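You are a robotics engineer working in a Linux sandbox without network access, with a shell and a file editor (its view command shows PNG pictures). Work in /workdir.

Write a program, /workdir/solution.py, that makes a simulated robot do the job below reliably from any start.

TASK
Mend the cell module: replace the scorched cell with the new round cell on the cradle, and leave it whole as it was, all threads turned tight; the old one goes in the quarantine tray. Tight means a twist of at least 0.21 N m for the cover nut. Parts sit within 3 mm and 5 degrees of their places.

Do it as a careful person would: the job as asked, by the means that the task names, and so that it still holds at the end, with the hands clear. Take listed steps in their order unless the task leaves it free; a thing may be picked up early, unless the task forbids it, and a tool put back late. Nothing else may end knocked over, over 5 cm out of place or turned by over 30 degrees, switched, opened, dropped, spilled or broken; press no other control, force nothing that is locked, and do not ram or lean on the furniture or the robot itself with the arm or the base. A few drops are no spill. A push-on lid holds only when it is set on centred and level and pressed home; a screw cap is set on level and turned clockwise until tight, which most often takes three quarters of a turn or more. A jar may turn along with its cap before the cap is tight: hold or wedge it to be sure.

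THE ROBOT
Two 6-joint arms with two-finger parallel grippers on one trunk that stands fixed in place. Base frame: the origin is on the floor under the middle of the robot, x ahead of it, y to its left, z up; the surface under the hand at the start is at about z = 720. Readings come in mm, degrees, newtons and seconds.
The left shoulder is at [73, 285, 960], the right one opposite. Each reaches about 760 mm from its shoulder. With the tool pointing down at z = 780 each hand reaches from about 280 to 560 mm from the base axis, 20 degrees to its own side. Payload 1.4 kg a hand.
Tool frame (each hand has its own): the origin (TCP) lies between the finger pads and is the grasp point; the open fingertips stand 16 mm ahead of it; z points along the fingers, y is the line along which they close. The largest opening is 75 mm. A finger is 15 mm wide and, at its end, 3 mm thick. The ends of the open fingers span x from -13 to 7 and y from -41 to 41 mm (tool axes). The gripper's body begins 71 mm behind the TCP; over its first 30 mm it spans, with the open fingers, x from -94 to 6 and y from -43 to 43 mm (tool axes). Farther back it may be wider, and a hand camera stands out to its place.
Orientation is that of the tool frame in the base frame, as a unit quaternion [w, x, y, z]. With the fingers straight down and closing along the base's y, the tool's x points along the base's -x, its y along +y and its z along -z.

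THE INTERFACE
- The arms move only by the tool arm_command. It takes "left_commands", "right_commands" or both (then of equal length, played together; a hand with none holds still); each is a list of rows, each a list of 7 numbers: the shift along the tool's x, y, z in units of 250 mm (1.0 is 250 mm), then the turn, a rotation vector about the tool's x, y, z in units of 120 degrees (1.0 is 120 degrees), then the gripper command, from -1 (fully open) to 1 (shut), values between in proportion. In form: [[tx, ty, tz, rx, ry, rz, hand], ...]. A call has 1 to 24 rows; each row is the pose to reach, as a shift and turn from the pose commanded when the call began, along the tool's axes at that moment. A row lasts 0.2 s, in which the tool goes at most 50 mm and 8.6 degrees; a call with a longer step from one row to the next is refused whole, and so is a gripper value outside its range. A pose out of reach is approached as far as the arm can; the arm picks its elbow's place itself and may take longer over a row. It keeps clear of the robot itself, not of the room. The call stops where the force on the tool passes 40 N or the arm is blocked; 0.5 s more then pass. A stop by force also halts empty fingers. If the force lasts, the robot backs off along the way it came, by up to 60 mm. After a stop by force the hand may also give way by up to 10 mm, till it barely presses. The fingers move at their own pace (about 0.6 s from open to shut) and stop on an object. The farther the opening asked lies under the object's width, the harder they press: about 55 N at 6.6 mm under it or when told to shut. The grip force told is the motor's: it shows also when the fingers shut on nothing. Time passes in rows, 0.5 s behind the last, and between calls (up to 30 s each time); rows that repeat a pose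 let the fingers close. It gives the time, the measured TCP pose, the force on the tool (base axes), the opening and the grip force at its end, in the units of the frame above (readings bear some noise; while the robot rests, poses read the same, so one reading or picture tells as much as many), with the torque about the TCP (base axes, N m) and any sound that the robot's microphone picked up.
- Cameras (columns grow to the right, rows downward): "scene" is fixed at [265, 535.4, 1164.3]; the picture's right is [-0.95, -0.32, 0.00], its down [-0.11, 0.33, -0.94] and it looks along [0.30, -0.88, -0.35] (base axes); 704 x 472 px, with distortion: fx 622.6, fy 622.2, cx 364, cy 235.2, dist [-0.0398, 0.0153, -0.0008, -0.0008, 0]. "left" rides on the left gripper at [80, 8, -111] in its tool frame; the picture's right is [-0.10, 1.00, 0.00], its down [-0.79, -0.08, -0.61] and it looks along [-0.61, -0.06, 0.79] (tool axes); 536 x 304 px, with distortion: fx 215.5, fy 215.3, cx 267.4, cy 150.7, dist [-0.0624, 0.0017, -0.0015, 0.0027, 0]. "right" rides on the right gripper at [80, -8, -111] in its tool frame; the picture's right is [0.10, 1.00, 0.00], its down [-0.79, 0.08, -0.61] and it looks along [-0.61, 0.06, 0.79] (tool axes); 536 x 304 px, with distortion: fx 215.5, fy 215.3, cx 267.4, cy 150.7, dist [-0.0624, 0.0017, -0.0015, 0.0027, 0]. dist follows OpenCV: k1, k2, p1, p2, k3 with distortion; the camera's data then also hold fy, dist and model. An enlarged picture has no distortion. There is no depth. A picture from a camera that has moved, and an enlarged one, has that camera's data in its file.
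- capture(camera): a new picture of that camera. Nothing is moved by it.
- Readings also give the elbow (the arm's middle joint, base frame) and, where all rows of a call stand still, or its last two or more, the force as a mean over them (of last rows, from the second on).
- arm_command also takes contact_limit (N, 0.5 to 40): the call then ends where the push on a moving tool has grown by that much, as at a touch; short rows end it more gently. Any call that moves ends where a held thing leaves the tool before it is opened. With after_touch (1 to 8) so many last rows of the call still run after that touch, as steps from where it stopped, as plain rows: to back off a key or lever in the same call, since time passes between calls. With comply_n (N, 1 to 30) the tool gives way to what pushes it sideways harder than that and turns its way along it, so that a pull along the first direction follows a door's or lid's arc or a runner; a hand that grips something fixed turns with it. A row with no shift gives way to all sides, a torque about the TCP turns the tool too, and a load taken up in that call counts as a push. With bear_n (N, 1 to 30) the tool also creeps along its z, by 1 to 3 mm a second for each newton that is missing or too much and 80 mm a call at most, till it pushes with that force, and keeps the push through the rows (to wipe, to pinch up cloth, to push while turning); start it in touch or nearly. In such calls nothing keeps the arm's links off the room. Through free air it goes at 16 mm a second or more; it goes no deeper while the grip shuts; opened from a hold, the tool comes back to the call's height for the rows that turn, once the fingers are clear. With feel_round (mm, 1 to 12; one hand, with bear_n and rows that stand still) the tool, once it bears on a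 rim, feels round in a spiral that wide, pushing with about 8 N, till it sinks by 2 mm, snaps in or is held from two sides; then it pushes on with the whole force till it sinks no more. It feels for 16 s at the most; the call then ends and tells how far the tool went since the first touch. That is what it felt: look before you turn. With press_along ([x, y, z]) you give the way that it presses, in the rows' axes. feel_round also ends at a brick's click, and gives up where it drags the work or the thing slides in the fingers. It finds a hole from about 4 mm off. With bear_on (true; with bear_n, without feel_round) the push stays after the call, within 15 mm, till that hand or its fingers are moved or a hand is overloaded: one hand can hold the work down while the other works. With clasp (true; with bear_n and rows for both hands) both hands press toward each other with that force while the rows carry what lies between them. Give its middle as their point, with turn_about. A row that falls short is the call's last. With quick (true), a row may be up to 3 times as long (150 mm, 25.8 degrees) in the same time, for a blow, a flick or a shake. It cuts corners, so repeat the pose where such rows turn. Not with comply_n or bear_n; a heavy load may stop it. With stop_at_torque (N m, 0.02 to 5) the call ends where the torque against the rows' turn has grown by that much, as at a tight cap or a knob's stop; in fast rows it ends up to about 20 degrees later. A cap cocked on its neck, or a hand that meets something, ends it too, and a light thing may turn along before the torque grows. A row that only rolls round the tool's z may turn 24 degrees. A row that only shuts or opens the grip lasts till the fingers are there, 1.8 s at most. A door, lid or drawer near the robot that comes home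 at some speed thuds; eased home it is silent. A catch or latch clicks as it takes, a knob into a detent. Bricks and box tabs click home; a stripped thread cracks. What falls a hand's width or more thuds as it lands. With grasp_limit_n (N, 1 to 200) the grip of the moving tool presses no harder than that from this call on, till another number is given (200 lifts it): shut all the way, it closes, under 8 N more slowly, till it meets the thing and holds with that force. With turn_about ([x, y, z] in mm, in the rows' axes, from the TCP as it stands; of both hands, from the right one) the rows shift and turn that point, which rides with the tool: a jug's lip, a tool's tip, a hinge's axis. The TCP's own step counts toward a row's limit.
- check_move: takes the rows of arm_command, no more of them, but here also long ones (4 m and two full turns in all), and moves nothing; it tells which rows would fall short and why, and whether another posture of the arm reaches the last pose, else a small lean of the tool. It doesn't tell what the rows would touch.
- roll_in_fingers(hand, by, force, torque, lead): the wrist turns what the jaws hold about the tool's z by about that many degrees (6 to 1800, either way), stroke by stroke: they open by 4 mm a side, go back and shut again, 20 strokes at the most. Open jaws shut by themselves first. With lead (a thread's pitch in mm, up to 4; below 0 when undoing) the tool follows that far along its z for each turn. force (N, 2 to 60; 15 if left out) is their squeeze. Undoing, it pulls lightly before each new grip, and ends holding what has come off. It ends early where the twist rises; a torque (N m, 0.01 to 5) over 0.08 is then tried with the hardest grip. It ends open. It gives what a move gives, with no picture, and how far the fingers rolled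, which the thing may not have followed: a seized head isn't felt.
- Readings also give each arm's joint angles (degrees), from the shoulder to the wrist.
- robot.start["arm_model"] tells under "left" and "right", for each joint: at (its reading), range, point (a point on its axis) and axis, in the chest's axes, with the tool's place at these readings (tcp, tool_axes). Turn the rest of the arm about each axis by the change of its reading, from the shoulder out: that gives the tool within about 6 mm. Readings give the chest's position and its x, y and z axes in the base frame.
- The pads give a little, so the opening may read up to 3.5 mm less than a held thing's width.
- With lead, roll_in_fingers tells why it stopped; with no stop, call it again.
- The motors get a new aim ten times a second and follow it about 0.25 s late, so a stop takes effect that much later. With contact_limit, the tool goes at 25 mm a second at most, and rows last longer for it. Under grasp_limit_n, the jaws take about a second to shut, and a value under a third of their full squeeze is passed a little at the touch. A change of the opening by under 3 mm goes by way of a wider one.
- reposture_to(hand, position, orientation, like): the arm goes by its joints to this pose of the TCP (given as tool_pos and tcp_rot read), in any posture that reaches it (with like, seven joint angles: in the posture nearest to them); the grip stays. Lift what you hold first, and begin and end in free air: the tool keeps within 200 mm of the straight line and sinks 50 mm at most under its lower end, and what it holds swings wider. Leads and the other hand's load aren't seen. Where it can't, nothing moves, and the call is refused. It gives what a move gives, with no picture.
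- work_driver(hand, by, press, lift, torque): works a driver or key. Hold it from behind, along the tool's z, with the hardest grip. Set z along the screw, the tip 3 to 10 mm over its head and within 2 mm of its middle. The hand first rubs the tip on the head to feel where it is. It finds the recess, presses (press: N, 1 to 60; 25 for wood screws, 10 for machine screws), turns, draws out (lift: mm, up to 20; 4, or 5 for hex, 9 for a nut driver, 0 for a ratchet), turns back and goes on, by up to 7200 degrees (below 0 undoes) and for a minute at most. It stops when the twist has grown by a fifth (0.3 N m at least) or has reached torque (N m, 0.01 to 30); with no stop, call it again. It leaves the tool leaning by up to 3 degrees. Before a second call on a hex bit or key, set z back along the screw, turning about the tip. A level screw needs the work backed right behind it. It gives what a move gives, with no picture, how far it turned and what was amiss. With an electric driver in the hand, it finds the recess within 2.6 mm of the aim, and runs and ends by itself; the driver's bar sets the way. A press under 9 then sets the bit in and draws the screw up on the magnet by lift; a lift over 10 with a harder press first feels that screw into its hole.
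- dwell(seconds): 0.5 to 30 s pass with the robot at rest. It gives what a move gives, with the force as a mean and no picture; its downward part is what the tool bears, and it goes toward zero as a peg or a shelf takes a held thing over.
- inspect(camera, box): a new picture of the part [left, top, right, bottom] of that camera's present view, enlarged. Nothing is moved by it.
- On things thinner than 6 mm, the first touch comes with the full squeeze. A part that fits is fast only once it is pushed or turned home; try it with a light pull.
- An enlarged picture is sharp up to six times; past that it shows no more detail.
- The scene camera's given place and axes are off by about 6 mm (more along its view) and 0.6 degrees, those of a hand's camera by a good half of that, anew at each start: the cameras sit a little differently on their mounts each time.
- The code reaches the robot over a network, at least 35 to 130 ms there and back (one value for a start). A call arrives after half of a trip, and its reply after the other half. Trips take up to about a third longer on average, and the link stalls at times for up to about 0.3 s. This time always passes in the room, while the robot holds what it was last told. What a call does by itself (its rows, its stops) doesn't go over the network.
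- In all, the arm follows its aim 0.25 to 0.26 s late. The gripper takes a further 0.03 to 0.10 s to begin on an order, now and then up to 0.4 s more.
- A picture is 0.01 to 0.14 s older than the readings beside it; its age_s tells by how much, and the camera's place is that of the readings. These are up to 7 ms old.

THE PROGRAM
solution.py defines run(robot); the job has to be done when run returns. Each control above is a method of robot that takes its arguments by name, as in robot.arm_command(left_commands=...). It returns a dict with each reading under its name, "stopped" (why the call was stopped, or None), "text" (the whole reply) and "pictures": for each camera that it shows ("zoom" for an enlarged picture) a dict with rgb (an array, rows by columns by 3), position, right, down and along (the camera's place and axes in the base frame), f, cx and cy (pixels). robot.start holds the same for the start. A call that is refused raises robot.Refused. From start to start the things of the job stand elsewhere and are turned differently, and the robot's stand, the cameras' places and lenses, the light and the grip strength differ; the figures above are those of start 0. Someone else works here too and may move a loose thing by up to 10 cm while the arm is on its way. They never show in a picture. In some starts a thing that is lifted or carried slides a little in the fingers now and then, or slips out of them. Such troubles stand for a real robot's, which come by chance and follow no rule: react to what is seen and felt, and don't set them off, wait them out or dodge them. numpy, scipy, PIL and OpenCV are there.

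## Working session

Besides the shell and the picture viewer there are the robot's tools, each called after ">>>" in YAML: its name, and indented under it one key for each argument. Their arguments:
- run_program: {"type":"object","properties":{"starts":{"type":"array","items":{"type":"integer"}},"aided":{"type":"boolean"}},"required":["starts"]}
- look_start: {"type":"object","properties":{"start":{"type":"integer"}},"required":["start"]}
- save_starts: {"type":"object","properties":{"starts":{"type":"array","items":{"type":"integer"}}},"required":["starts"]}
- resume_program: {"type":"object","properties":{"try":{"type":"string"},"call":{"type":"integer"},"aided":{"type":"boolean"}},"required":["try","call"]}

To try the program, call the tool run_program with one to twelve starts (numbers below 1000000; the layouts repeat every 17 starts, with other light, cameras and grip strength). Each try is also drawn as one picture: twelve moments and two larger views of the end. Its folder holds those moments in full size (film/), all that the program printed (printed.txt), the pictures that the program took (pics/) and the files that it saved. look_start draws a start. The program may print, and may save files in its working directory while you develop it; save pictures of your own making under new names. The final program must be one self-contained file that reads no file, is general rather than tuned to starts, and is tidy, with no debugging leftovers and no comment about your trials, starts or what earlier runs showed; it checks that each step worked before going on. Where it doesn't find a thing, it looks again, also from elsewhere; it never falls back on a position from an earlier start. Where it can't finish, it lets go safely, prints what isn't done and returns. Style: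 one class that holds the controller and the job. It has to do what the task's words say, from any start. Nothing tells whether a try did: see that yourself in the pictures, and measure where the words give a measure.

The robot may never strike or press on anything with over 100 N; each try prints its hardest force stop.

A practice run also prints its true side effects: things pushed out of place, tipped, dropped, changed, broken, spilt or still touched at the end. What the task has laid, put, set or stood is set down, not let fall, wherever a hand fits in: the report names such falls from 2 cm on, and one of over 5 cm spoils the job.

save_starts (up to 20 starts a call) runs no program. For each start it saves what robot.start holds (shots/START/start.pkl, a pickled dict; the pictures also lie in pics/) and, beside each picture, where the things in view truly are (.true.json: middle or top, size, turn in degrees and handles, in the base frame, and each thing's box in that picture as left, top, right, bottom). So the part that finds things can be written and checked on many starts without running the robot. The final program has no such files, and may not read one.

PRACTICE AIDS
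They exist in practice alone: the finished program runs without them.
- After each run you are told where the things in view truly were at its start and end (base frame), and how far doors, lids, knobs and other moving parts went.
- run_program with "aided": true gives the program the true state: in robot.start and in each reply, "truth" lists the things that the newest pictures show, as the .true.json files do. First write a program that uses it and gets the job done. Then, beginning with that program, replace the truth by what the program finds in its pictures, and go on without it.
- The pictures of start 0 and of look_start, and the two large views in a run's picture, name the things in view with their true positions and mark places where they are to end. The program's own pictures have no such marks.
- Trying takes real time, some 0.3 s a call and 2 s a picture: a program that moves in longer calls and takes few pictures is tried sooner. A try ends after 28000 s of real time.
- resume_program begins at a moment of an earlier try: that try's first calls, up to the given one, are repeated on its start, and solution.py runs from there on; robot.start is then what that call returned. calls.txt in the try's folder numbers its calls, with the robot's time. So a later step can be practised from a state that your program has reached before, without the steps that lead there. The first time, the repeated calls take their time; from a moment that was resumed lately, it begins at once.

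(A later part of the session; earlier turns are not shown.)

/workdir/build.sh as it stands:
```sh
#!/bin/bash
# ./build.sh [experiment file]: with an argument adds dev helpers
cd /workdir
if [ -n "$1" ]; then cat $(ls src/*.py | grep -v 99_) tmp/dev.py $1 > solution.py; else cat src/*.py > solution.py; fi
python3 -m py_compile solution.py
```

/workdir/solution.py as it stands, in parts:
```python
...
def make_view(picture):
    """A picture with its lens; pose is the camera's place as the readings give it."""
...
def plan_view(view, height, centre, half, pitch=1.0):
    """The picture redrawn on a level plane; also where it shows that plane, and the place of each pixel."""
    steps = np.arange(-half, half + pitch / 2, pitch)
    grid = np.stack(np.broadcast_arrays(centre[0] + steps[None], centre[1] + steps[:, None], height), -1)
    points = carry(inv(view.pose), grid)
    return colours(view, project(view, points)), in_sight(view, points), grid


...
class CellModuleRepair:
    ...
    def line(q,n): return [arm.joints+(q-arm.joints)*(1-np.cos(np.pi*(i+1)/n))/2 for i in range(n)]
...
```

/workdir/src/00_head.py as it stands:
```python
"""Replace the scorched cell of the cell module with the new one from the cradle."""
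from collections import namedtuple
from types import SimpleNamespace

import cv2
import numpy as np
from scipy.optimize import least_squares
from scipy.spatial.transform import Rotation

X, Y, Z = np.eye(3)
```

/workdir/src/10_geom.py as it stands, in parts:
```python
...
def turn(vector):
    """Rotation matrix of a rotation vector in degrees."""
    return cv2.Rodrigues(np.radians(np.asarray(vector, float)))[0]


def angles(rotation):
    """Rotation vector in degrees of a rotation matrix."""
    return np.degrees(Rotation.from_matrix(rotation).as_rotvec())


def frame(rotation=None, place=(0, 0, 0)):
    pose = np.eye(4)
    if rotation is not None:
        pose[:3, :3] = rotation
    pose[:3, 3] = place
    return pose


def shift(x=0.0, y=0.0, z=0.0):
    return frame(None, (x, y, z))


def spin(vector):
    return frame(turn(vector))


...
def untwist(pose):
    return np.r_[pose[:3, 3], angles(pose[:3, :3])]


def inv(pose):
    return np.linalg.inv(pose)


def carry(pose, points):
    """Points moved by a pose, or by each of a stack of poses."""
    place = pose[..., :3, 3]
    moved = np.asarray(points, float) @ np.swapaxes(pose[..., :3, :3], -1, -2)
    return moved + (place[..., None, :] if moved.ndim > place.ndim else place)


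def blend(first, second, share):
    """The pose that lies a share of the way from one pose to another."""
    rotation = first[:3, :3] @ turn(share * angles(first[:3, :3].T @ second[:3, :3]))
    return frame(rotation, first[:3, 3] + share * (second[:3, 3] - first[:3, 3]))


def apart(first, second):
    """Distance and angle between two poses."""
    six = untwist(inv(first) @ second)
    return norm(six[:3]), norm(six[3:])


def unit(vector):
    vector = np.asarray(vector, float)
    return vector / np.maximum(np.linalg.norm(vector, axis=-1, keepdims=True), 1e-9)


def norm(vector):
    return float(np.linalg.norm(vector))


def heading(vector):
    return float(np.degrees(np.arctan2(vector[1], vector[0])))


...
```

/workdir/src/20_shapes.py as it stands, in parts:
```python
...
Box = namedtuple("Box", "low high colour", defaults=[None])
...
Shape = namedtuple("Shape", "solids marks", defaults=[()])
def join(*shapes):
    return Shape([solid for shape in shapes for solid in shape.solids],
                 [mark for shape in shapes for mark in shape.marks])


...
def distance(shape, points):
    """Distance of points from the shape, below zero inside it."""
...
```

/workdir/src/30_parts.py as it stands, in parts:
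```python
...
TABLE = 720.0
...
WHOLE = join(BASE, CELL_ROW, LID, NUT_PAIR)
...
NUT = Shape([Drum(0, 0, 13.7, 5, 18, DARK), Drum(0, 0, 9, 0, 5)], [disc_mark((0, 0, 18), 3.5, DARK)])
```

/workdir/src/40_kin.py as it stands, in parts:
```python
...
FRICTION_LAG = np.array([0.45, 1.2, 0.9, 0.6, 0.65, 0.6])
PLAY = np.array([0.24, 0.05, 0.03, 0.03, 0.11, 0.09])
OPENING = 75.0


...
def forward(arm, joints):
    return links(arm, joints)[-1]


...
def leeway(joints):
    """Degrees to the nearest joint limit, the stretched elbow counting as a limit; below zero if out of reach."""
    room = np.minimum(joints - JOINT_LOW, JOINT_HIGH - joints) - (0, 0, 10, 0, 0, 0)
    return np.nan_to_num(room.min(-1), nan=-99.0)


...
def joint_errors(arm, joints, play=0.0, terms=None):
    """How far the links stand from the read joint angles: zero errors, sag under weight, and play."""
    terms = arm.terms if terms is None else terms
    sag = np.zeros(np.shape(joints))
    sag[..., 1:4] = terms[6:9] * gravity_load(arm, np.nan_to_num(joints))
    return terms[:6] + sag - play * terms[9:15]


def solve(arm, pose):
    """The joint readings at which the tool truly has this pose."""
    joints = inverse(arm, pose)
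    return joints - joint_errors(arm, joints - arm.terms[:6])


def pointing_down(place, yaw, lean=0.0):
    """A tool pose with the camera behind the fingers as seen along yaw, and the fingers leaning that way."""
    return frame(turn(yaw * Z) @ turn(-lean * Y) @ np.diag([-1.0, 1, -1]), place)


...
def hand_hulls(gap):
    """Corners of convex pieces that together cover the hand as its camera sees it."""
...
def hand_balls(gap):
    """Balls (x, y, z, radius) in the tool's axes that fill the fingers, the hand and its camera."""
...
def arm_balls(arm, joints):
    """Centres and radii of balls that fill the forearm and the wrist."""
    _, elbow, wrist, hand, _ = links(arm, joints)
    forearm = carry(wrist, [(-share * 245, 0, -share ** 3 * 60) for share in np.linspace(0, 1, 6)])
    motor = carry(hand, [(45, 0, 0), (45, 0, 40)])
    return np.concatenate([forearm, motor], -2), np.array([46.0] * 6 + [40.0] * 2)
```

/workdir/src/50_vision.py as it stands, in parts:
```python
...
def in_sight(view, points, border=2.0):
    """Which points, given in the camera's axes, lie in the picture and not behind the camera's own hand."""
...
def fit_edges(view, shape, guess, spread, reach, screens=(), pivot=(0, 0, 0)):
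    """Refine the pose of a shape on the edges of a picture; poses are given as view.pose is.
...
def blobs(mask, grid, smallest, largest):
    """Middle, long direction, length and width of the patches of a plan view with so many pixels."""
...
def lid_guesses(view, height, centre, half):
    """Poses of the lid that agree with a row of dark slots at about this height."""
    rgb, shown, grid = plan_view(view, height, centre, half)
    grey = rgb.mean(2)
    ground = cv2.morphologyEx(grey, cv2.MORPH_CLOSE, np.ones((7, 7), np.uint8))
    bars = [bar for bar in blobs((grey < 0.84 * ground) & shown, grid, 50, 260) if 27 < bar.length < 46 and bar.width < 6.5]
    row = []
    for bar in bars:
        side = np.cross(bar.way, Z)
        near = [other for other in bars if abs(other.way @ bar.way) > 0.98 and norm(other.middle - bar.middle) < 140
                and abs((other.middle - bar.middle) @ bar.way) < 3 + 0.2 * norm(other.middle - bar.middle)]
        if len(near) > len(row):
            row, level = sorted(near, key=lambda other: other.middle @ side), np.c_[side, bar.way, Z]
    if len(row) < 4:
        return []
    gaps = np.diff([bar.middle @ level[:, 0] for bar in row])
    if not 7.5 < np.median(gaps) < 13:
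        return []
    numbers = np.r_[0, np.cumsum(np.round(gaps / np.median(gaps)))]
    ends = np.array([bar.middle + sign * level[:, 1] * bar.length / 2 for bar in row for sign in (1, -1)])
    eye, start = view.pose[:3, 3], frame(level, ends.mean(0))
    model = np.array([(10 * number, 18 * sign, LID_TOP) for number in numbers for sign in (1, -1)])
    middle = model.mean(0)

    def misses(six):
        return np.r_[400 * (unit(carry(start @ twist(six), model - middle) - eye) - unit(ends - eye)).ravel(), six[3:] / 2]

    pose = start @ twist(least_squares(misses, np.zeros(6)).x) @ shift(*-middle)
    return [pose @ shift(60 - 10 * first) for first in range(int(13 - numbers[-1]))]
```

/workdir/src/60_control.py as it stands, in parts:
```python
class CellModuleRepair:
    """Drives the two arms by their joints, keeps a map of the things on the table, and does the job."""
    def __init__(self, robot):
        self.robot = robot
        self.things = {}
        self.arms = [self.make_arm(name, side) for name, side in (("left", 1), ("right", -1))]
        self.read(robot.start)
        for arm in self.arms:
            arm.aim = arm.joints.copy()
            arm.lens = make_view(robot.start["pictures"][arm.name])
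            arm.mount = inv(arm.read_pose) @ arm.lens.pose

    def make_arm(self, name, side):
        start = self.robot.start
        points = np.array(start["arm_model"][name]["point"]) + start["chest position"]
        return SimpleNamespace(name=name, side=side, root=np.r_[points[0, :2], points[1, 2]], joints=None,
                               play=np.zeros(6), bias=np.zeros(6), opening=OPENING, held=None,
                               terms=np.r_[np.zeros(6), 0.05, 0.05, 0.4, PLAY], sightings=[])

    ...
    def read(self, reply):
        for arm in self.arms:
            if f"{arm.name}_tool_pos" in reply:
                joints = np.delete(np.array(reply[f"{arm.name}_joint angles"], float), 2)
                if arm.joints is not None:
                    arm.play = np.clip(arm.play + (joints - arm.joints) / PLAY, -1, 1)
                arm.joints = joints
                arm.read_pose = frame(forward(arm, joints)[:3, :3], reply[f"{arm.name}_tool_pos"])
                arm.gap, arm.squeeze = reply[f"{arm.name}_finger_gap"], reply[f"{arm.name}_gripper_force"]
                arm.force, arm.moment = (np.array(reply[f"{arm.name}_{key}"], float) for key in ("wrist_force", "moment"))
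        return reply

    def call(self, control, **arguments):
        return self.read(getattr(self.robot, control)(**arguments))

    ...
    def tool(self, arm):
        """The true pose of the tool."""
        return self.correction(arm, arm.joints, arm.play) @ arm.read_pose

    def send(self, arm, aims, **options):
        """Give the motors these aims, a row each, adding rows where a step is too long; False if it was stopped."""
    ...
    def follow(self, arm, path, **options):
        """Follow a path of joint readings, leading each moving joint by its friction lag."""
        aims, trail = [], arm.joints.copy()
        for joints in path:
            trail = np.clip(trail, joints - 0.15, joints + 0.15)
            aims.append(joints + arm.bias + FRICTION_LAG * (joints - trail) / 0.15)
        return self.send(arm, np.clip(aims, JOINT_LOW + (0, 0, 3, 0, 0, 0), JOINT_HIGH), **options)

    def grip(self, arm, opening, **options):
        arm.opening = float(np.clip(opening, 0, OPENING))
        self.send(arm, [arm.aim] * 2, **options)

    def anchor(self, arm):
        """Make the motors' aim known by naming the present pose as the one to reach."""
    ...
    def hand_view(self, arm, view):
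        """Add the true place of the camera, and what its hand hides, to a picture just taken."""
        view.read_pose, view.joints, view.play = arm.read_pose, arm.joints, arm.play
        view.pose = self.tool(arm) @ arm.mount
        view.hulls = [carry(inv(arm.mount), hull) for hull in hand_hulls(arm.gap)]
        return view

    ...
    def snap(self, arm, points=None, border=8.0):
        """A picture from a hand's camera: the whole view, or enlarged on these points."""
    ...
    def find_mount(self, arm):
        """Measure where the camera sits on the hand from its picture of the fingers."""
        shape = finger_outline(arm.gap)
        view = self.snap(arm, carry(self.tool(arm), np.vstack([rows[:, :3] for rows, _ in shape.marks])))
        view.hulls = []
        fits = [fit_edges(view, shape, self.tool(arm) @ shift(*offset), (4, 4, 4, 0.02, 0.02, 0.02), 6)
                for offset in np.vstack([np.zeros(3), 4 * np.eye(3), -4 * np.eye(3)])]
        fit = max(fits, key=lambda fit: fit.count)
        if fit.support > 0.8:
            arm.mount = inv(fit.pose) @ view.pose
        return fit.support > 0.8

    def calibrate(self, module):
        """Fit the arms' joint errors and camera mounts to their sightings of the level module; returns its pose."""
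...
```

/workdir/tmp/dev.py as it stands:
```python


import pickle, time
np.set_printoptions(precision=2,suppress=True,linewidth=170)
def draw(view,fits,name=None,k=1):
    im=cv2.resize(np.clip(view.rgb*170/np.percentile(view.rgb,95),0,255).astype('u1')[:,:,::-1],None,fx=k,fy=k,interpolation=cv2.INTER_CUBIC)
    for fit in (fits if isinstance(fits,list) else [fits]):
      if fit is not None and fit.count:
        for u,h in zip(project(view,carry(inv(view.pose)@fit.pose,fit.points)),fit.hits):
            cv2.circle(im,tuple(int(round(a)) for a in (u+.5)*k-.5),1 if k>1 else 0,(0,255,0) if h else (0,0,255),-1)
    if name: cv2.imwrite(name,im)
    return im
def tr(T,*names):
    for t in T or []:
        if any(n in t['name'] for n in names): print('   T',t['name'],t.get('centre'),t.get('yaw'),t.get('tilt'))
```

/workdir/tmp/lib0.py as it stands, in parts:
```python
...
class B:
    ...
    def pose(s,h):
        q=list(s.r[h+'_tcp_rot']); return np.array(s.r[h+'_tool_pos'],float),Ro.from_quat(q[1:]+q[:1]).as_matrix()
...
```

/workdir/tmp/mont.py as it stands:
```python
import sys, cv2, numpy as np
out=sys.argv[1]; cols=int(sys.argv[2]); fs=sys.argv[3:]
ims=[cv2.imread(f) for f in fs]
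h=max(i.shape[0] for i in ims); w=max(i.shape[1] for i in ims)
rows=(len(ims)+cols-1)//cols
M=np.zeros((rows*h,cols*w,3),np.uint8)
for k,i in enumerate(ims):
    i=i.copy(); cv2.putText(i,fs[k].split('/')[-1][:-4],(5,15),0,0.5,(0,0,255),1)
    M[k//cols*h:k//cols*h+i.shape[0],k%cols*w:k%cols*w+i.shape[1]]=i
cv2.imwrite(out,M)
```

```bash
cd /workdir && cat tmp/ik.py | head -40; python3 -c "
import json,glob
f=glob.glob('shots/2/pics/*.true.json')
print(f)
print(open(f[0]).read()[:3500])
"; cat tmp/e.py
```

```text
import numpy as np, json
from scipy.spatial.transform import Rotation as Ro
LO=np.array([-148,-88,2,-88,2,-118.]);HI=np.array([173,118,175,88,178,118.])
L1=264.;L2=np.hypot(245,60);B=np.degrees(np.arctan2(60,245))
def ik(h,p,R):
    s=1 if h=='left' else -1
    C=p-166.3*R[:,2]-44*R[:,0]-np.array([60,300*s,960])
    a=np.arctan2(C[1],C[0]); er=np.array([np.cos(a),np.sin(a),0]); et=np.array([-er[1],er[0],0])
    z=R[:,2]; pitch=np.arctan2(z@er,-z[2])
    u=np.sin(pitch)*er-np.cos(pitch)*np.array([0,0,1.])
    W=C-74*u; r=W@er-20; hh=W[2]; d=np.hypot(r,hh)
    if d>L1+L2: return None,L1+L2-d
    bend=np.arccos((d*d-L1*L1-L2*L2)/(2*L1*L2))
    q2=np.arctan2(r,hh)-np.arctan2(L2*np.sin(bend),L1+L2*np.cos(bend))
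    q2=np.degrees(q2);q3=np.degrees(bend)+B
    q4=180-np.degrees(pitch)-q2-q3
    side=np.degrees(np.arcsin(z@et))
    ax=np.cross(et,u)   # joint-5 axis, inward
    x=R[:,0]
    roll=np.degrees(np.arctan2(np.cross(ax,x)@z,ax@x))
    return np.array([-s*np.degrees(a),q2,q3,q4,90+s*side,-s*roll]),L1+L2-d
def down(yaw,lean=0,side=0):
    R0=np.diag([-1.,1,-1])
    return Ro.from_euler('z',yaw,degrees=True).as_matrix()@Ro.from_euler('y',-lean,degrees=True).as_matrix()@Ro.from_euler('x',side,degrees=True).as_matrix()@R0
def truth(i):
    T={}
    for c in ['scene','left','right']:
        for t in json.load(open(f'/workdir/shots/{i}/pics/000_{c}.true.json'))['things']:
            T[(t['name'],tuple(t.get('centre',t.get('top'))))]=t
    return list(T.values())
if __name__=='__main__':
    import pickle
    np.set_printoptions(precision=1,suppress=True,linewidth=150)
    for i in (0,1):
      s=pickle.load(open(f'/workdir/shots/{i}/start.pkl','rb'))
      for h in('left','right'):
        q=s[h+'_tcp_rot'];print(ik(h,np.array(s[h+'_tool_pos']),Ro.from_quat(q[1:]+q[:1]).as_matrix()),s[h+'_joint angles'])
    for i in range(17):
        T=truth(i);o=f'{i:2d} '
        for n in('cover nut','module cover','scorched cell','quarantine tray','round cell'):
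['shots/2/pics/000_scene.true.json', 'shots/2/pics/000_right.true.json', 'shots/2/pics/000_left.true.json']
{"time_s": 0.0, "things": [{"name": "module base", "centre": [518.0, -346.0, 776.0], "size": [220.0, 72.0, 112.0], "yaw": -101.0, "tilt": 0, "foot_top_z": [720.0, 832.0], "box": [440, 294, 602, 400]}, {"name": "round cell", "centre": [529.0, -291.0, 765.0], "size": [32.0, 32.0, 70.0], "yaw": -101.0, "tilt": 0, "foot_top_z": [730.0, 800.0], "box": [474, 299, 497, 328]}, {"name": "round cell", "centre": [515.0, -365.0, 765.0], "size": [32.0, 32.0, 70.0], "yaw": -101.0, "tilt": 0, "foot_top_z": [730.0, 800.0], "box": [517, 321, 543, 350]}, {"name": "round cell", "centre": [508.0, -401.0, 765.0], "size": [32.0, 32.0, 70.0], "yaw": -101.0, "tilt": 180, "foot_top_z": [730.0, 800.0], "box": [539, 331, 567, 363]}, {"name": "round cell", "centre": [675.0, -348.0, 741.0], "size": [32.0, 32.0, 70.0], "yaw": 23.0, "tilt": 90, "foot_top_z": [722.0, 760.0], "box": [542, 283, 587, 299]}, {"name": "cell comb", "centre": [518.0, -346.0, 798.0], "size": [220.0, 54.0, 12.0], "yaw": -101.0, "tilt": 0, "foot_top_z": [792.0, 804.0], "box": [446, 277, 607, 351]}, {"name": "module cover", "centre": [518.0, -346.0, 814.0], "size": [220.0, 54.0, 20.0], "yaw": -101.0, "tilt": 0, "foot_top_z": [804.0, 824.0], "box": [447, 258, 610, 343]}, {"name": "cover nut", "centre": [536.0, -254.0, 833.0], "size": [28.0, 27.0, 18.0], "yaw": -101.0, "tilt": 0, "foot_top_z": [824.0, 842.0], "box": [459, 248, 480, 265]}, {"name": "cover nut", "centre": [501.0, -439.0, 833.0], "size": [28.0, 27.0, 18.0], "yaw": -101.0, "tilt": 0, "foot_top_z": [824.0, 842.0], "box": [575, 297, 601, 319]}, {"name": "scorched cell", "centre": [522.0, -328.0, 765.0], "size": [32.0, 32.0, 70.0], "yaw": -101.0, "tilt": 180, "foot_top_z":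 [730.0, 800.0], "box": [494, 309, 519, 338]}, {"name": "bin", "top": [458.0, -9.0, 724.0], "size": [124.0, 94.0], "yaw": 20.0}, {"name": "quarantine tray", "centre": [458.0, -9.0, 737.0], "size": [130.0, 100.0, 35.0], "yaw": 20.0, "tilt": 0, "foot_top_z": [720.0, 755.0], "box": [295, 256, 350, 319]}]}
def run(robot):
    j=CellModuleRepair(robot); arm=j.arms[1]; j.anchor(arm); rng=np.random.default_rng(1)
    def line(q,n): return [arm.joints+(q-arm.joints)*(1-np.cos(np.pi*(i+1)/n))/2 for i in range(n)]
    res={}
    t0=time.time()
    for k in range(18):
        while True:
            T=pointing_down([rng.uniform(400,560),rng.uniform(-450,-250),rng.uniform(900,930)],rng.uniform(-80,80),rng.uniform(0,25))
            q=inverse(arm,T)
            if leeway(q)>8: break
        j.follow(arm,line(q,14)+[q]); mode=k%3; o=[]
        e0=q-arm.joints
        for it in range(6):
            err=(arm.read_pose-T)[:3,3]; o.append((np.hypot(*err[:2]),err[2]))
            e=q-arm.joints; s=np.sign(e)*(abs(e)>.07)
            if mode==0: j.send(arm,[q+FRICTION_LAG*s]*2)
            if mode==1: j.send(arm,[q+(FRICTION_LAG+.25)*s,q])
            if mode==2: j.send(arm,[q+(FRICTION_LAG+.25)*s+e*abs(s)]+[q+FRICTION_LAG*s*.5]*2)
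            res.setdefault(mode,[]).append(np.r_[e,e-(q-arm.joints)])
        print(mode,e0,'xy',np.array(o)[:,0].round(1),'z',np.array(o)[:,1].round(1))
    print(time.time()-t0)
    pickle.dump(res,open('res.pkl','wb'))
```

View /workdir/start0/pics/000_scene.png

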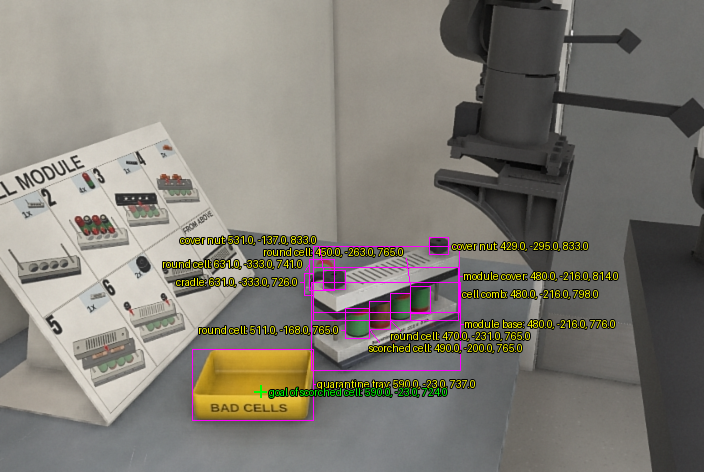

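```bash
cd /workdir && python3 - <<'E'
import re
s=open('src/60_control.py').read()
s=s.replace("""            arm.mount = inv(fit.pose) @ view.pose
        return""","""            arm.mount = arm.finger_mount = inv(fit.pose) @ view.pose
        return""")
s=s.replace("arm.mount = inv(arm.read_pose) @ arm.lens.pose","arm.mount = arm.finger_mount = inv(arm.read_pose) @ arm.lens.pose")
s=s.replace("self.things = {}\n","self.things = {}\n        self.random = np.random.default_rng(0)\n")
open('src/60_control.py','w').write(s)
E
cat > src/62_plan.py <<'E'

    # ------------------------------------------------------------ paths

    def balls(self, arm, joints, gap=None):
        """Centres and radii of balls that fill the arm, its hand and what that holds."""
        joints = np.nan_to_num(joints + joint_errors(arm, joints))
        hand = hand_balls(arm.opening if gap is None else gap)
        if arm.held:
            hand = np.vstack([hand, np.c_[carry(arm.held.grasp, arm.held.balls[:, :3]), arm.held.balls[:, 3]]])
        centres, radii = arm_balls(arm, joints)
        return np.concatenate([carry(forward(arm, joints), hand[:, :3]), centres], -2), np.r_[hand[:, 3], radii]

    def room(self, arm, joints, ignore=(), gap=None):
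        """The least distance from the arm to anything else, for each set of joint readings."""
        centres, radii = self.balls(arm, joints, gap)
        free = np.minimum(centres[..., 2] - TABLE, distance(TRUNK, centres))
        for name, thing in self.things.items():
            if name not in ignore:
                free = np.minimum(free, distance(thing.shape, carry(inv(thing.pose), centres)))
        other = self.other(arm)
        theirs, sizes = self.balls(other, other.joints)
        for centre, size in zip(theirs[sizes > 10], sizes[sizes > 10]):
            free = np.minimum(free, np.linalg.norm(centres - centre, axis=-1) - size - 25)
        return np.where(leeway(joints) > 0, (free - radii).min(-1), -99.0)

    def other(self, arm):
        return self.arms[arm is self.arms[0]]

    def stepped(self, arm, corners, pace):
        """A path through these sets of joint readings in even steps of about so many millimetres."""
        path = [corners[0]]
        for first, second in zip(corners, corners[1:]):
            count = int(self.travel_length(arm, first, second) / pace) + 1
            path += list(np.linspace(first, second, count + 1)[1:])
        return np.array(path)

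    @staticmethod
    def travel_length(arm, first, second):
        poses = forward(arm, np.linspace(first, second, 4))
        return sum(max(length, 5.5 * angle) for length, angle in map(apart, poses, poses[1:]))

    def route(self, arm, goal, margin=20.0):
        """Corners of a free way from the present joint readings to the goal, or None."""
        start, lift = arm.joints, np.array([0, -1.0, 0.2, 0.6, 0, 0])
        ends = self.room(arm, np.array([start, goal]))

        def free(corners):
            path = self.stepped(arm, corners, 10.0)
            gone = np.arange(len(path)) * 1.5
            needed = np.minimum(margin, np.minimum(ends[0] - 1 + gone, ends[1] - 1 + gone[::-1]))
            return (self.room(arm, path)[1:] > needed[1:]).all()

        ways = [[start, goal]] + [[start, start + lift * first, goal + lift * second, goal] for first, second in
                                  ((0, 6), (6, 0), (6, 6), (0, 14), (14, 0), (14, 14), (24, 24), (36, 36))]
        for spread in np.linspace(3, 25, 60):
            first, second = (end + lift * self.random.uniform(0, 30) + self.random.normal(0, spread, 6) for end in (start, goal))
            ways.append([start, first, second, goal])
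        return next((way for way in ways if free(way)), None)

    def travel(self, arm, goal, pace=36.0):
        """Go to these joint readings round the things, speeding up and slowing down gently."""
        corners = self.route(arm, goal)
        if corners is None:
            raise Trouble(f"no free way for the {arm.name} arm")
        fine = self.stepped(arm, corners, 2.0)
        gone, marks = 0.0, []
        while gone < len(fine) - 1:
            gone += min(pace / 2, 3 + 0.6 * gone, 1.5 + 0.4 * (len(fine) - 1 - gone))
            marks.append(min(int(gone), len(fine) - 1))
        if not self.follow(arm, fine[marks + [-1]]):
            raise Trouble(f"the {arm.name} arm met something on its way")

    def slide(self, arm, pose, pace=8.0, **options):
        """Move the tool to a true pose along a straight line."""
        start = self.tool(arm)
        length, angle = apart(start, pose)
        count = int(max(length, 3 * angle) / pace) + 1
        path = solve(arm, np.array([blend(start, pose, (step + 1) / count) for step in range(count)]))
        if leeway(path).min() < -8:
            raise Trouble(f"the {arm.name} arm cannot reach there")
        return self.follow(arm, path, **options)

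    def viewpoints(self, arm, points, count=600, near=70.0, far=220.0):
        """Joint readings, drawn at random, at which the hand's camera sees most of these points from a safe place."""
        middle, draw = points.mean(0), self.random.uniform
        facing = heading(middle - arm.root)
        poses = np.array([pointing_down(middle, facing, draw(-10, 50)) @ spin(X * draw(-20, 20)) @ spin(Z * draw(-100, 100))
                          @ shift(draw(-110, 10), draw(-70, 70), -draw(near, far)) for _ in range(count)])
        joints = solve(arm, poses)
        good = (leeway(joints) > 6) & (self.room(arm, joints) > 45)
        lens = SimpleNamespace(**{**vars(arm.lens), "hulls": self.hulls(arm)})
        cameras = poses[good] @ arm.mount
        seen = in_sight(lens, carry(inv(cameras), points), 12).mean(-1)
        steep = unit(cameras[:, :3, 3] - middle)[:, 2]
        return joints[good][(seen > 0.85) & (steep > 0.55)]

    @staticmethod
    def hulls(arm):
        return [carry(inv(arm.mount), hull) for hull in hand_hulls(arm.gap)]
E
python3 - <<'E'
s=open('/workdir/src/60_control.py').read()
s=s.replace("view.hulls = [carry(inv(arm.mount), hull) for hull in hand_hulls(arm.gap)]","view.hulls = self.hulls(arm)")
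open('/workdir/src/60_control.py','w').write(s)
s=open('/workdir/src/30_parts.py').read()
s+='''
TRUNK = Shape([Box((-200, -400, 0), (165, 400, 900))])
'''
open('/workdir/src/30_parts.py','w').write(s)
s=open('/workdir/src/00_head.py').read()
s=s.replace("X, Y, Z = np.eye(3)\n","X, Y, Z = np.eye(3)\nTrouble = RuntimeError\n")
open('/workdir/src/00_head.py','w').write(s)
E
cat >> tmp/dev.py <<'E'
def truth_things(T):
    out={}
    for t in T or []:
        if 'centre' in t: out.setdefault(t['name'],[]).append(t)
    return out
def level(x,y,yaw,z=TABLE): return frame(turn(Z*yaw),(x,y,z))
def thing(shape,pose): return SimpleNamespace(shape=shape,pose=pose)
E
cat > tmp/e.py <<'E'
def run(robot):
    t0=time.time()
    j=CellModuleRepair(robot); arm=j.arms[1]; j.anchor(arm)
    T=truth_things(robot.start['truth']); t=T['module cover'][0]
    M=level(*t['centre'][:2],t['yaw']); j.things['module']=thing(WHOLE,M)
    print('mount',j.find_mount(arm),untwist(arm.mount),untwist(inv(arm.read_pose)@arm.lens.pose))
    pts=carry(M,[(x,y,z) for x in np.linspace(-110,110,9) for y in (-27,27) for z in (104,)])
    C=j.viewpoints(arm,pts,1500); print(len(C),time.time()-t0)
    w=np.array([3,1.5,1,1,1.5,.6]); ch=[C[0]]
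    while len(ch)<10: ch.append(C[np.argmax(np.min([np.linalg.norm((C-c)*w,axis=1) for c in ch],0))])
    while ch:
        k=int(np.argmin([np.linalg.norm((c-arm.joints)*w) for c in ch])); q=ch.pop(k)
        j.travel(arm,q); v=j.snap(arm,carry(M,corners(WHOLE)),20 if len(arm.sightings)<3 else 6)
        G=lid_guesses(v,824,M[:2,3],190)
        fits=[fit_edges(v,WHOLE,g,(5,5,8,4,4,3),4,pivot=(0,0,104)) for g in G]
        if not fits: print('none'); draw(v,None,f'n{len(ch)}.png'); continue
        f=max(fits,key=lambda f:f.count); draw(v,f,f'f{len(ch)}.png')
        print(q.round(),len(G),f.support,f.count,untwist(inv(M@shift(z=80))@f.pose@shift(z=80)))
        if f.support>.7:
            arm.sightings.append((v,inv(v.pose)@f.pose,np.array([.4,.4,.4,.12,.1,.1])))
            M=j.calibrate(M); j.things['module'].pose=M
    print(arm.terms,untwist(arm.mount),M[:3,3],heading(M[:,0]),t,j.fit_result.cost,time.time()-t0)
    pickle.dump((j.arms,M),open('state.pkl','wb'))
E
./build.sh tmp/e.py
```

```text
(no output)
```

>>> run_program:
  starts: [2]
  aided: true

```text
start 2: the program ran to its end; ended at 44 s after 22 calls; force stops 0; side effects: none; picture: runs/011_start2/film.png
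truly, at the start (base frame, mm): module base middle [518.0, -346.0, 776.0], turned -101.0 degrees; round cell middle [529.0, -291.0, 765.0], turned -101.0 degrees; round cell middle [515.0, -365.0, 765.0], turned -101.0 degrees; round cell middle [508.0, -401.0, 765.0], turned -101.0 degrees; round cell middle [675.0, -348.0, 741.0], turned 23.0 degrees; cell comb middle [518.0, -346.0, 798.0], turned -101.0 degrees; module cover middle [518.0, -346.0, 814.0], turned -101.0 degrees; cover nut middle [536.0, -254.0, 833.0], turned -101.0 degrees; cover nut middle [501.0, -439.0, 833.0], turned -101.0 degrees; scorched cell middle [522.0, -328.0, 765.0], turned -101.0 degrees; bin top [458.0, -9.0, 724.0], turned 20.0 degrees; quarantine tray middle [458.0, -9.0, 737.0], turned 20.0 degrees
truly, at the end (base frame, mm): module base middle [518.0, -346.0, 776.0], turned -101.0 degrees; round cell middle [529.0, -291.0, 765.0], turned -101.0 degrees; round cell middle [515.0, -365.0, 765.0], turned -101.0 degrees; round cell middle [508.0, -401.0, 765.0], turned -101.0 degrees; round cell middle [675.0, -348.0, 741.0], turned 23.0 degrees; cell comb middle [518.0, -346.0, 798.0], turned -101.0 degrees; module cover middle [518.0, -346.0, 814.0], turned -101.0 degrees; cover nut middle [536.0, -254.0, 833.0], turned -101.0 degrees; cover nut middle [501.0, -439.0, 833.0], turned -101.0 degrees; scorched cell middle [522.0, -328.0, 765.0], turned -101.0 degrees; bin top [458.0, -9.0, 724.0], turned 20.0 degrees; cradle middle [675.0, -348.0, 726.0], turned -67.0 degrees; quarantine tray middle [458.0, -9.0, 737.0], turned 20.0 degrees; leaflet middle [768.0, -34.0, 853.0], turned -106.0 degrees
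mount True [  75.31   -7.35 -106.35  -30.6   -27.78   81.19] [  79.79   -8.3  -110.87  -30.6   -27.78   81.19]
62 1.7065725326538086
[-14.  16.  88.  51.  80. -29.] 1 0.9375 330 [ -3.59  -1.31  -4.71   2.48   1.88 178.15]
[-28.  27.  66.  72.  67. -36.] 1 0.9425 377 [ 0.22 -0.12 -1.74  0.38  0.25  0.12]
[-31.  22.  98.  45.  63.  26.] 1 0.9712643678160919 338 [-1.01  0.23  0.53  0.05  0.26 -0.06]
[ -6.  -7. 120.  24.  83.  19.] 1 0.966789667896679 262 [ 0.82 -0.36 -1.08  0.24 -0.31  0.28]
[  1.  10. 101.  47. 107.  53.] 1 0.9744318181818182 343 [-1.68 -0.29  0.19  0.04 -0.   -0.03]
[  4.  29.  66.  68. 109.  30.] 1 0.9779874213836478 311 [-0.62 -0.06 -1.18  0.01 -0.04 -0.13]
none
none
[  2.  14. 114.  12. 111. -18.] 1 0.9660493827160493 313 [-0.3  -0.37  0.39  0.21  0.15 -0.12]
[-14.  52.  40.  81.  74.   0.] 1 0.9695431472081218 382 [ 0.89  1.22 -1.08  0.08 -0.21 -0.01]
[-0.    0.12 -0.45 -0.29  0.64 -2.15  0.01  0.04  0.2   0.21  0.06  0.01  0.02  0.09  0.07] [  75.38   -7.45 -107.72  -30.51  -27.62   81.16] [ 521.26 -350.24  720.  ] 78.94195792311591 {'name': 'module cover', 'centre': [518.0, -346.0, 814.0], 'size': [220.0, 54.0, 20.0], 'yaw': -101.0, 'tilt': 0, 'foot_top_z': [804.0, 824.0]} 20.891059116607074 41.7187237739563
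```

```bash
cd /workdir && ls runs/011_start2 && python3 tmp/mont.py tmp/m.png 2 runs/011_start2/n*.png runs/011_start2/f0.png runs/011_start2/f9.png
```

```text
calls.txt
f0.png
f1.png
f4.png
f5.png
f6.png
f7.png
f8.png
f9.png
film
film.png
n2.png
n3.png
pics
printed.txt
solution.py
state.pkl
```

View /workdir/tmp/m.png

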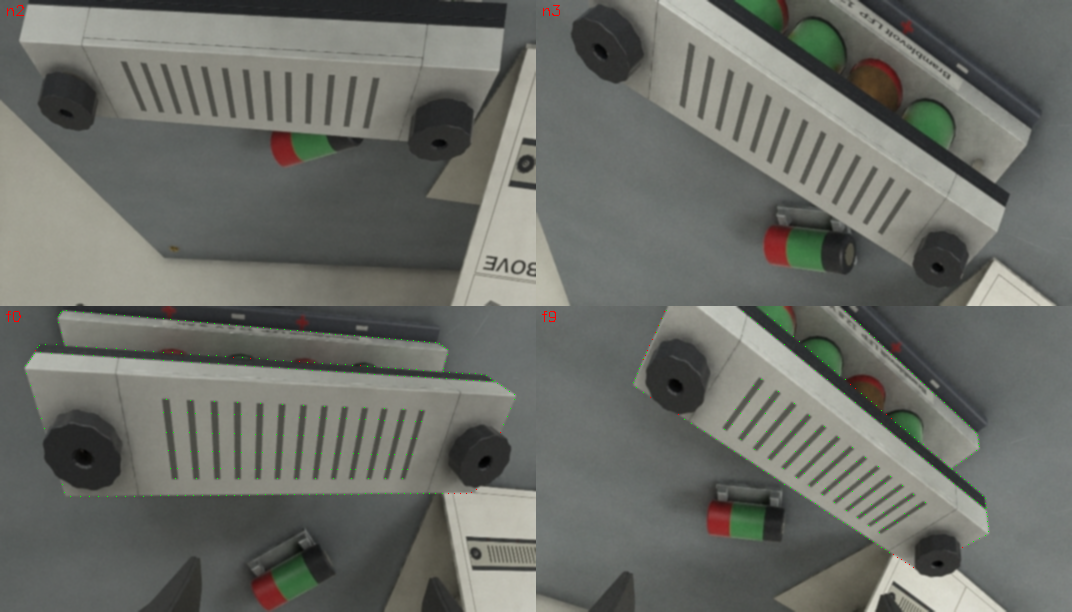

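```bash
cd /workdir && ls runs/011_start2/pics | head -40 | tr '\n' ' '; cat > tmp/t.py <<'E'
import sys; sys.path.insert(0,'/workdir')
from solution import *
import json,glob
def load(f):
    d=json.load(open(f[:-4]+'.json')); d['rgb']=cv2.imread(f)[:,:,::-1]; return d
if __name__=='__main__':
  fs=sorted(glob.glob('/workdir/runs/011_start2/pics/*zoom*.png'))
  ims=[]
  for f in fs[7:9]:
    d=load(f); print({k:v for k,v in d.items() if k!='rgb'})
    v=make_view(d); rgb,shown,grid=plan_view(v,824,(521,-350),190)
    print(len(lid_guesses(v,824,(521,-350),190)))
    ims.append(rgb*shown[...,None])
  cv2.imwrite('/workdir/tmp/m.png',np.hstack(ims)[:,:,::-1])
E
python3 tmp/t.py
```

```text
000_left.json 000_left.png 000_right.json 000_right.png 000_scene.json 000_scene.png 002_zoom.json 002_zoom.png 004_zoom.json 004_zoom.png 007_zoom.json 007_zoom.png 009_zoom.json 009_zoom.png 012_zoom.json 012_zoom.png 014_zoom.json 014_zoom.png 017_zoom.json 017_zoom.png 020_zoom.json 020_zoom.png 022_zoom.json 022_zoom.png 025_zoom.json 025_zoom.png 028_zoom.json 028_zoom.png {'position': [302.2, -267.5, 1074.3], 'right': [-0.2244, 0.9309, -0.2883], 'down': [0.4304, 0.3601, 0.8277], 'along': [0.8743, 0.0616, -0.4815], 'f': 581.6, 'cx': 348.1, 'cy': 430.2, 'age_s': 0.032}
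0
{'position': [287.1, -247.8, 1001.8], 'right': [0.3293, 0.9349, -0.1327], 'down': [0.1589, 0.0837, 0.9837], 'along': [0.9308, -0.3449, -0.1209], 'f': 535.7, 'cx': 230.7, 'cy': 392.6, 'age_s': 0.031}
0[ WARN:0@0.462] global loadsave.cpp:1063 imwrite_ Unsupported depth image for selected encoder is fallbacked to CV_8U.
```

View /workdir/tmp/m.png

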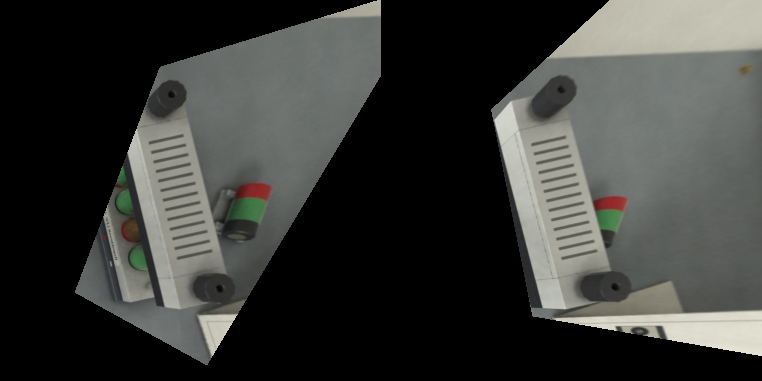

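```bash
cd /workdir && cat > tmp/t2.py <<'E'
from t import *
fs=sorted(glob.glob('/workdir/runs/011_start2/pics/*zoom*.png'))
for f in fs[7:9]:
    v=make_view(load(f)); rgb,shown,grid=plan_view(v,824,(521,-350),190)
    grey = rgb.mean(2)
    ground = cv2.morphologyEx(grey, cv2.MORPH_CLOSE, np.ones((7, 7), np.uint8))
    for b in blobs((grey < 0.84 * ground) & shown, grid, 50, 260): print(b.middle.round(),b.way.round(2),round(b.length),round(b.width,1),end=' | ')
    print()
E
cd tmp && python3 t2.py
```

```text
[ 497. -401.  824.] [-0.98  0.22  0.  ] 36 3.4 | [ 499. -392.  824.] [-0.98  0.22  0.  ] 36 3.4 | [ 501. -382.  824.] [-0.98  0.21  0.  ] 36 3.4 | [ 458. -370.  824.] [0.21 0.98 0.  ] 15 6.7 | [ 504. -373.  824.] [-0.98  0.22  0.  ] 36 3.3 | [ 506. -363.  824.] [-0.98  0.22  0.  ] 36 3.4 | [ 508. -354.  824.] [-0.98  0.21  0.  ] 36 3.3 | [ 551. -345.  824.] [-0.66  0.75  0.  ] 34 10.0 | [ 450. -336.  824.] [0.25 0.97 0.  ] 27 9.6 | [ 511. -344.  824.] [-0.98  0.22  0.  ] 36 3.4 | [ 565. -336.  824.] [-0.31  0.95  0.  ] 30 3.3 | [ 555. -327.  824.] [-0.51  0.86  0.  ] 31 7.8 | [ 513. -334.  824.] [-0.98  0.21  0.  ] 36 3.3 | [ 515. -325.  824.] [-0.98  0.22  0.  ] 36 3.2 | [ 518. -315.  824.] [-0.98  0.22  0.  ] 36 3.4 | [ 564. -308.  824.] [-0.94 -0.34 -0.  ] 35 18.1 | [ 436. -273.  824.] [0.23 0.97 0.  ] 71 3.4 | [ 520. -305.  824.] [-0.98  0.21  0.  ] 36 3.3 | [ 523. -296.  824.] [-0.98  0.21  0.  ] 36 3.3 | [ 463. -281.  824.] [0.32 0.95 0.  ] 28 12.0 | [ 525. -286.  824.] [-0.98  0.22  0.  ] 36 3.4 | [ 541. -232.  824.] [-0.95  0.31  0.  ] 28 3.1 | [ 533. -204.  824.] [0.32 0.95 0.  ] 43 1.9 | 
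[ 498. -400.  824.] [-0.98  0.22  0.  ] 36 3.4 | [ 501. -390.  824.] [-0.98  0.22  0.  ] 36 3.4 | [ 503. -381.  824.] [-0.97  0.22  0.  ] 36 3.5 | [ 506. -372.  824.] [-0.98  0.22  0.  ] 36 3.4 | [ 509. -362.  824.] [-0.98  0.22  0.  ] 36 3.4 | [ 511. -353.  824.] [-0.97  0.22  0.  ] 36 3.3 | [ 514. -343.  824.] [-0.98  0.22  0.  ] 37 3.3 | [ 516. -334.  824.] [-0.98  0.22  0.  ] 36 3.3 | [ 519. -324.  824.] [-0.98  0.22  0.  ] 36 3.3 | [ 521. -315.  824.] [-0.98  0.21  0.  ] 36 3.3 | [ 524. -305.  824.] [-0.98  0.22  0.  ] 37 3.3 | [ 526. -296.  824.] [-0.98  0.21  0.  ] 37 3.3 | [ 529. -286.  824.] [-0.98  0.22  0.  ] 37 3.3 | [ 565. -253.  824.] [-0.85 -0.53 -0.  ] 9 6.3 | [ 524. -231.  824.] [-0.96  0.28  0.  ] 45 3.1 | [ 589. -209.  824.] [-0.99 -0.11 -0.  ] 18 7.0 | [ 611. -208.  824.] [0.47 0.88 0.  ] 15 6.5 | 
```

```bash
cd /workdir && python3 - <<'E'
s=open('src/50_vision.py').read()
old=s[s.index("    if len(row) < 4:\n        return []\n    gaps"):s.index("    numbers = np.r_[0")]
new='''    if len(row) < 4:
        return []
    gaps = np.diff([bar.middle @ level[:, 0] for bar in row])
    run = max(np.split(np.arange(len(row)), np.flatnonzero(np.abs(gaps / np.median(gaps) - 1) > 0.25) + 1), key=len)
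    if not (4 <= len(run) <= 13 and 7.5 < np.median(gaps) < 13):
        return []
    row, numbers = [row[index] for index in run], np.arange(len(run))
'''
s=s.replace(old,new).replace("    numbers = np.r_[0, np.cumsum(np.round(gaps / np.median(gaps)))]\n","")
open('src/50_vision.py','w').write(s)
E
cat >> src/62_plan.py <<'E'

    def settle(self, arm, pose, point=(0, 0, 0), across=0.5, depth=1.5, tilt=0.8, tries=7):
        """Bring the tool close to a true pose, judged at a point that rides with it; the wrist takes up small errors."""
        weights = 1 / np.array([across, across, depth, tilt, tilt, 0.6 * tilt])
        extra = np.zeros(6)

        def miss(tool):
            return weights * np.r_[carry(pose, point) - carry(tool, point), angles(pose[:3, :3] @ tool[:3, :3].T)]

        for _ in range(tries):
            tool, before = self.tool(arm), arm.joints
            error = miss(tool)
            if max(norm(error[:2]), np.abs(error[2:]).max()) < 1:
                return True
            nudged = forward(arm, before + 0.1 * np.eye(6)) @ inv(forward(arm, before)) @ tool
            slopes = np.array([error - miss(other) for other in nudged]).T / 0.1
            moving = np.ones(6, bool)
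            for _ in range(6):
                step = np.linalg.lstsq(np.vstack([slopes * moving, np.diag(0.1 / LEAST_STEP)]), np.r_[error, np.zeros(6)], None)[0]
                short = np.where(moving, np.abs(step) / LEAST_STEP, np.inf)
                if short.min() >= 1:
                    break
                moving[short.argmin()] = False
            way = np.sign(step) * moving
            wanted = step * moving + (way - arm.play) * np.abs(way) * np.maximum(arm.terms[9:15], 0)
            extra = np.where(extra * way > 0, extra, 0)
            if not self.send(arm, [before + wanted + arm.bias + way * FRICTION_LAG + extra] * 2):
                return False
            extra += way * 0.15 * (np.abs(arm.joints - before) < 0.4 * np.abs(wanted))
        return False
E
python3 - <<'E'
s=open('/workdir/src/40_kin.py').read()
s=s.replace("OPENING = 75.0\n","LEAST_STEP = np.array([0.2, 0.25, 0.12, 0.06, 0.06, 0.1])\nOPENING = 75.0\n")
open('/workdir/src/40_kin.py','w').write(s)
s=open('/workdir/src/60_control.py').read()
s=s.replace("bias=np.zeros(6)","bias=np.array([0, -0.25, 0, 0, 0, 0])")
s=s.replace("(joints - arm.joints) / PLAY, -1, 1)","(joints - arm.joints) / PLAY, -1, 1)")
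open('/workdir/src/60_control.py','w').write(s)
E
cat >> tmp/dev.py <<'E'
def save_state(j,name='state.pkl'):
    d={k:v for k,v in vars(j).items() if k not in('robot','fit_result')}
    def cv(o):
        if isinstance(o,SimpleNamespace): return ('NS',{k:cv(v) for k,v in vars(o).items() if k!='rgb'})
        if isinstance(o,(Box,Drum,Shape)): return ('NT',type(o).__name__,[cv(v) for v in o])
        if isinstance(o,list): return ('L',[cv(v) for v in o])
        if isinstance(o,tuple): return ('T',[cv(v) for v in o])
        if isinstance(o,dict): return ('D',{k:cv(v) for k,v in o.items()})
        return ('V',o)
    pickle.dump(cv(d),open(name,'wb'))
def load_state(robot,name):
    def cv(o):
        t=o[0]
        if t=='NS': return SimpleNamespace(**{k:cv(v) for k,v in o[1].items()})
        if t=='NT': return globals()[o[1]](*[cv(v) for v in o[2]])
        if t=='L': return [cv(v) for v in o[1]]
        if t=='T': return tuple(cv(v) for v in o[1])
        if t=='D': return {k:cv(v) for k,v in o[1].items()}
        return o[1]
    j=CellModuleRepair.__new__(CellModuleRepair); vars(j).update(cv(pickle.load(open(name,'rb')))); j.robot=robot
    return j
def say(j,arm,tag,M=None):
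    T=j.tool(arm); P=T if M is None else inv(M)@T
    print(tag,'p',P[:3,3].round(1),'yaw %.1f'%heading(-P[:3,0]),'z',P[:2,2].round(3),'F',arm.force.round(1),'M',arm.moment,'gap',arm.gap,arm.squeeze)
def brief(r): print('   >',' | '.join(l for l in r['text'].split('\n') if not l.startswith(('left_','right_','chest','time_s','truth')))[:600])
def quick_cal(j,arm,M,n=7):
    j.find_mount(arm)
    pts=carry(M,[(x,y,z) for x in np.linspace(-110,110,9) for y in (-27,27) for z in (104,)])
    C=j.viewpoints(arm,pts,1500)
    w=np.array([3,1.5,1,1,1.5,.6]); ch=[C[0]]
    while len(ch)<n: ch.append(C[np.argmax(np.min([np.linalg.norm((C-c)*w,axis=1) for c in ch],0))])
    while ch:
        k=int(np.argmin([np.linalg.norm((c-arm.joints)*w) for c in ch])); q=ch.pop(k)
        j.travel(arm,q); v=j.snap(arm,carry(M,corners(WHOLE)),20 if len(arm.sightings)<3 else 6)
        G=[g if g[:3,0]@M[:3,0]>0 else g@spin(Z*180) for g in lid_guesses(v,824,M[:2,3],190)]
        fits=[fit_edges(v,WHOLE,g,(5,5,8,4,4,3),4,pivot=(0,0,104)) for g in G]
        if not fits: print('none'); continue
        f=max(fits,key=lambda f:f.count)
        if f.support>.7:
            arm.sightings.append((v,inv(v.pose)@f.pose,np.array([.4,.4,.4,.12,.1,.1])))
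            M=j.calibrate(M); j.things['module'].pose=M
    print('cal',arm.terms,j.fit_result.cost)
    return M
E
cat > tmp/e.py <<'E'
def run(robot):
    j=CellModuleRepair(robot); arm=j.arms[1]; j.anchor(arm)
    T=truth_things(robot.start['truth']); t=T['module cover'][0]
    M=level(*t['centre'][:2],t['yaw']); j.things['module']=thing(WHOLE,M)
    M=quick_cal(j,arm,M,8)
    save_state(j,'s0.pkl'); print('saved at',robot.dwell(seconds=.5)['time_s'])
    p=carry(M,(94,0,124)); yaw=heading(p-arm.root)
    G=pointing_down(p,yaw+60); print(solve(arm,G))
    j.travel(arm,solve(arm,shift(z=40)@G)); j.grip(arm,45)
    print(j.settle(arm,shift(z=40)@G)); say(j,arm,'above',M)
    v=j.snap(arm,carry(M,[(94,0,115)]),40); f=fit_edges(v,NUT,M@shift(94,0,104),(3,3,.5,.3,.3,.01),3); draw(v,f,'nut.png'); print(f.support,untwist(inv(M)@f.pose))
    j.slide(arm,G); say(j,arm,'slid',M); print(j.settle(arm,G)); say(j,arm,'at',M)
    save_state(j,'s1.pkl'); print('saved at',robot.dwell(seconds=.5)['time_s'])
    for k in range(4):
        r=j.call('roll_in_fingers',hand='right',by=-360,force=20,lead=-1.5); brief(r); say(j,arm,'rolled',M); print(r['time_s'])
        v=j.snap(arm); draw(v,None,f'r{k}.png')
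        r=robot.capture(camera='scene'); tr(r['truth'],'nut','base')
        if arm.gap<29: break
E
./build.sh tmp/e.py
```

```text
(no output)
```

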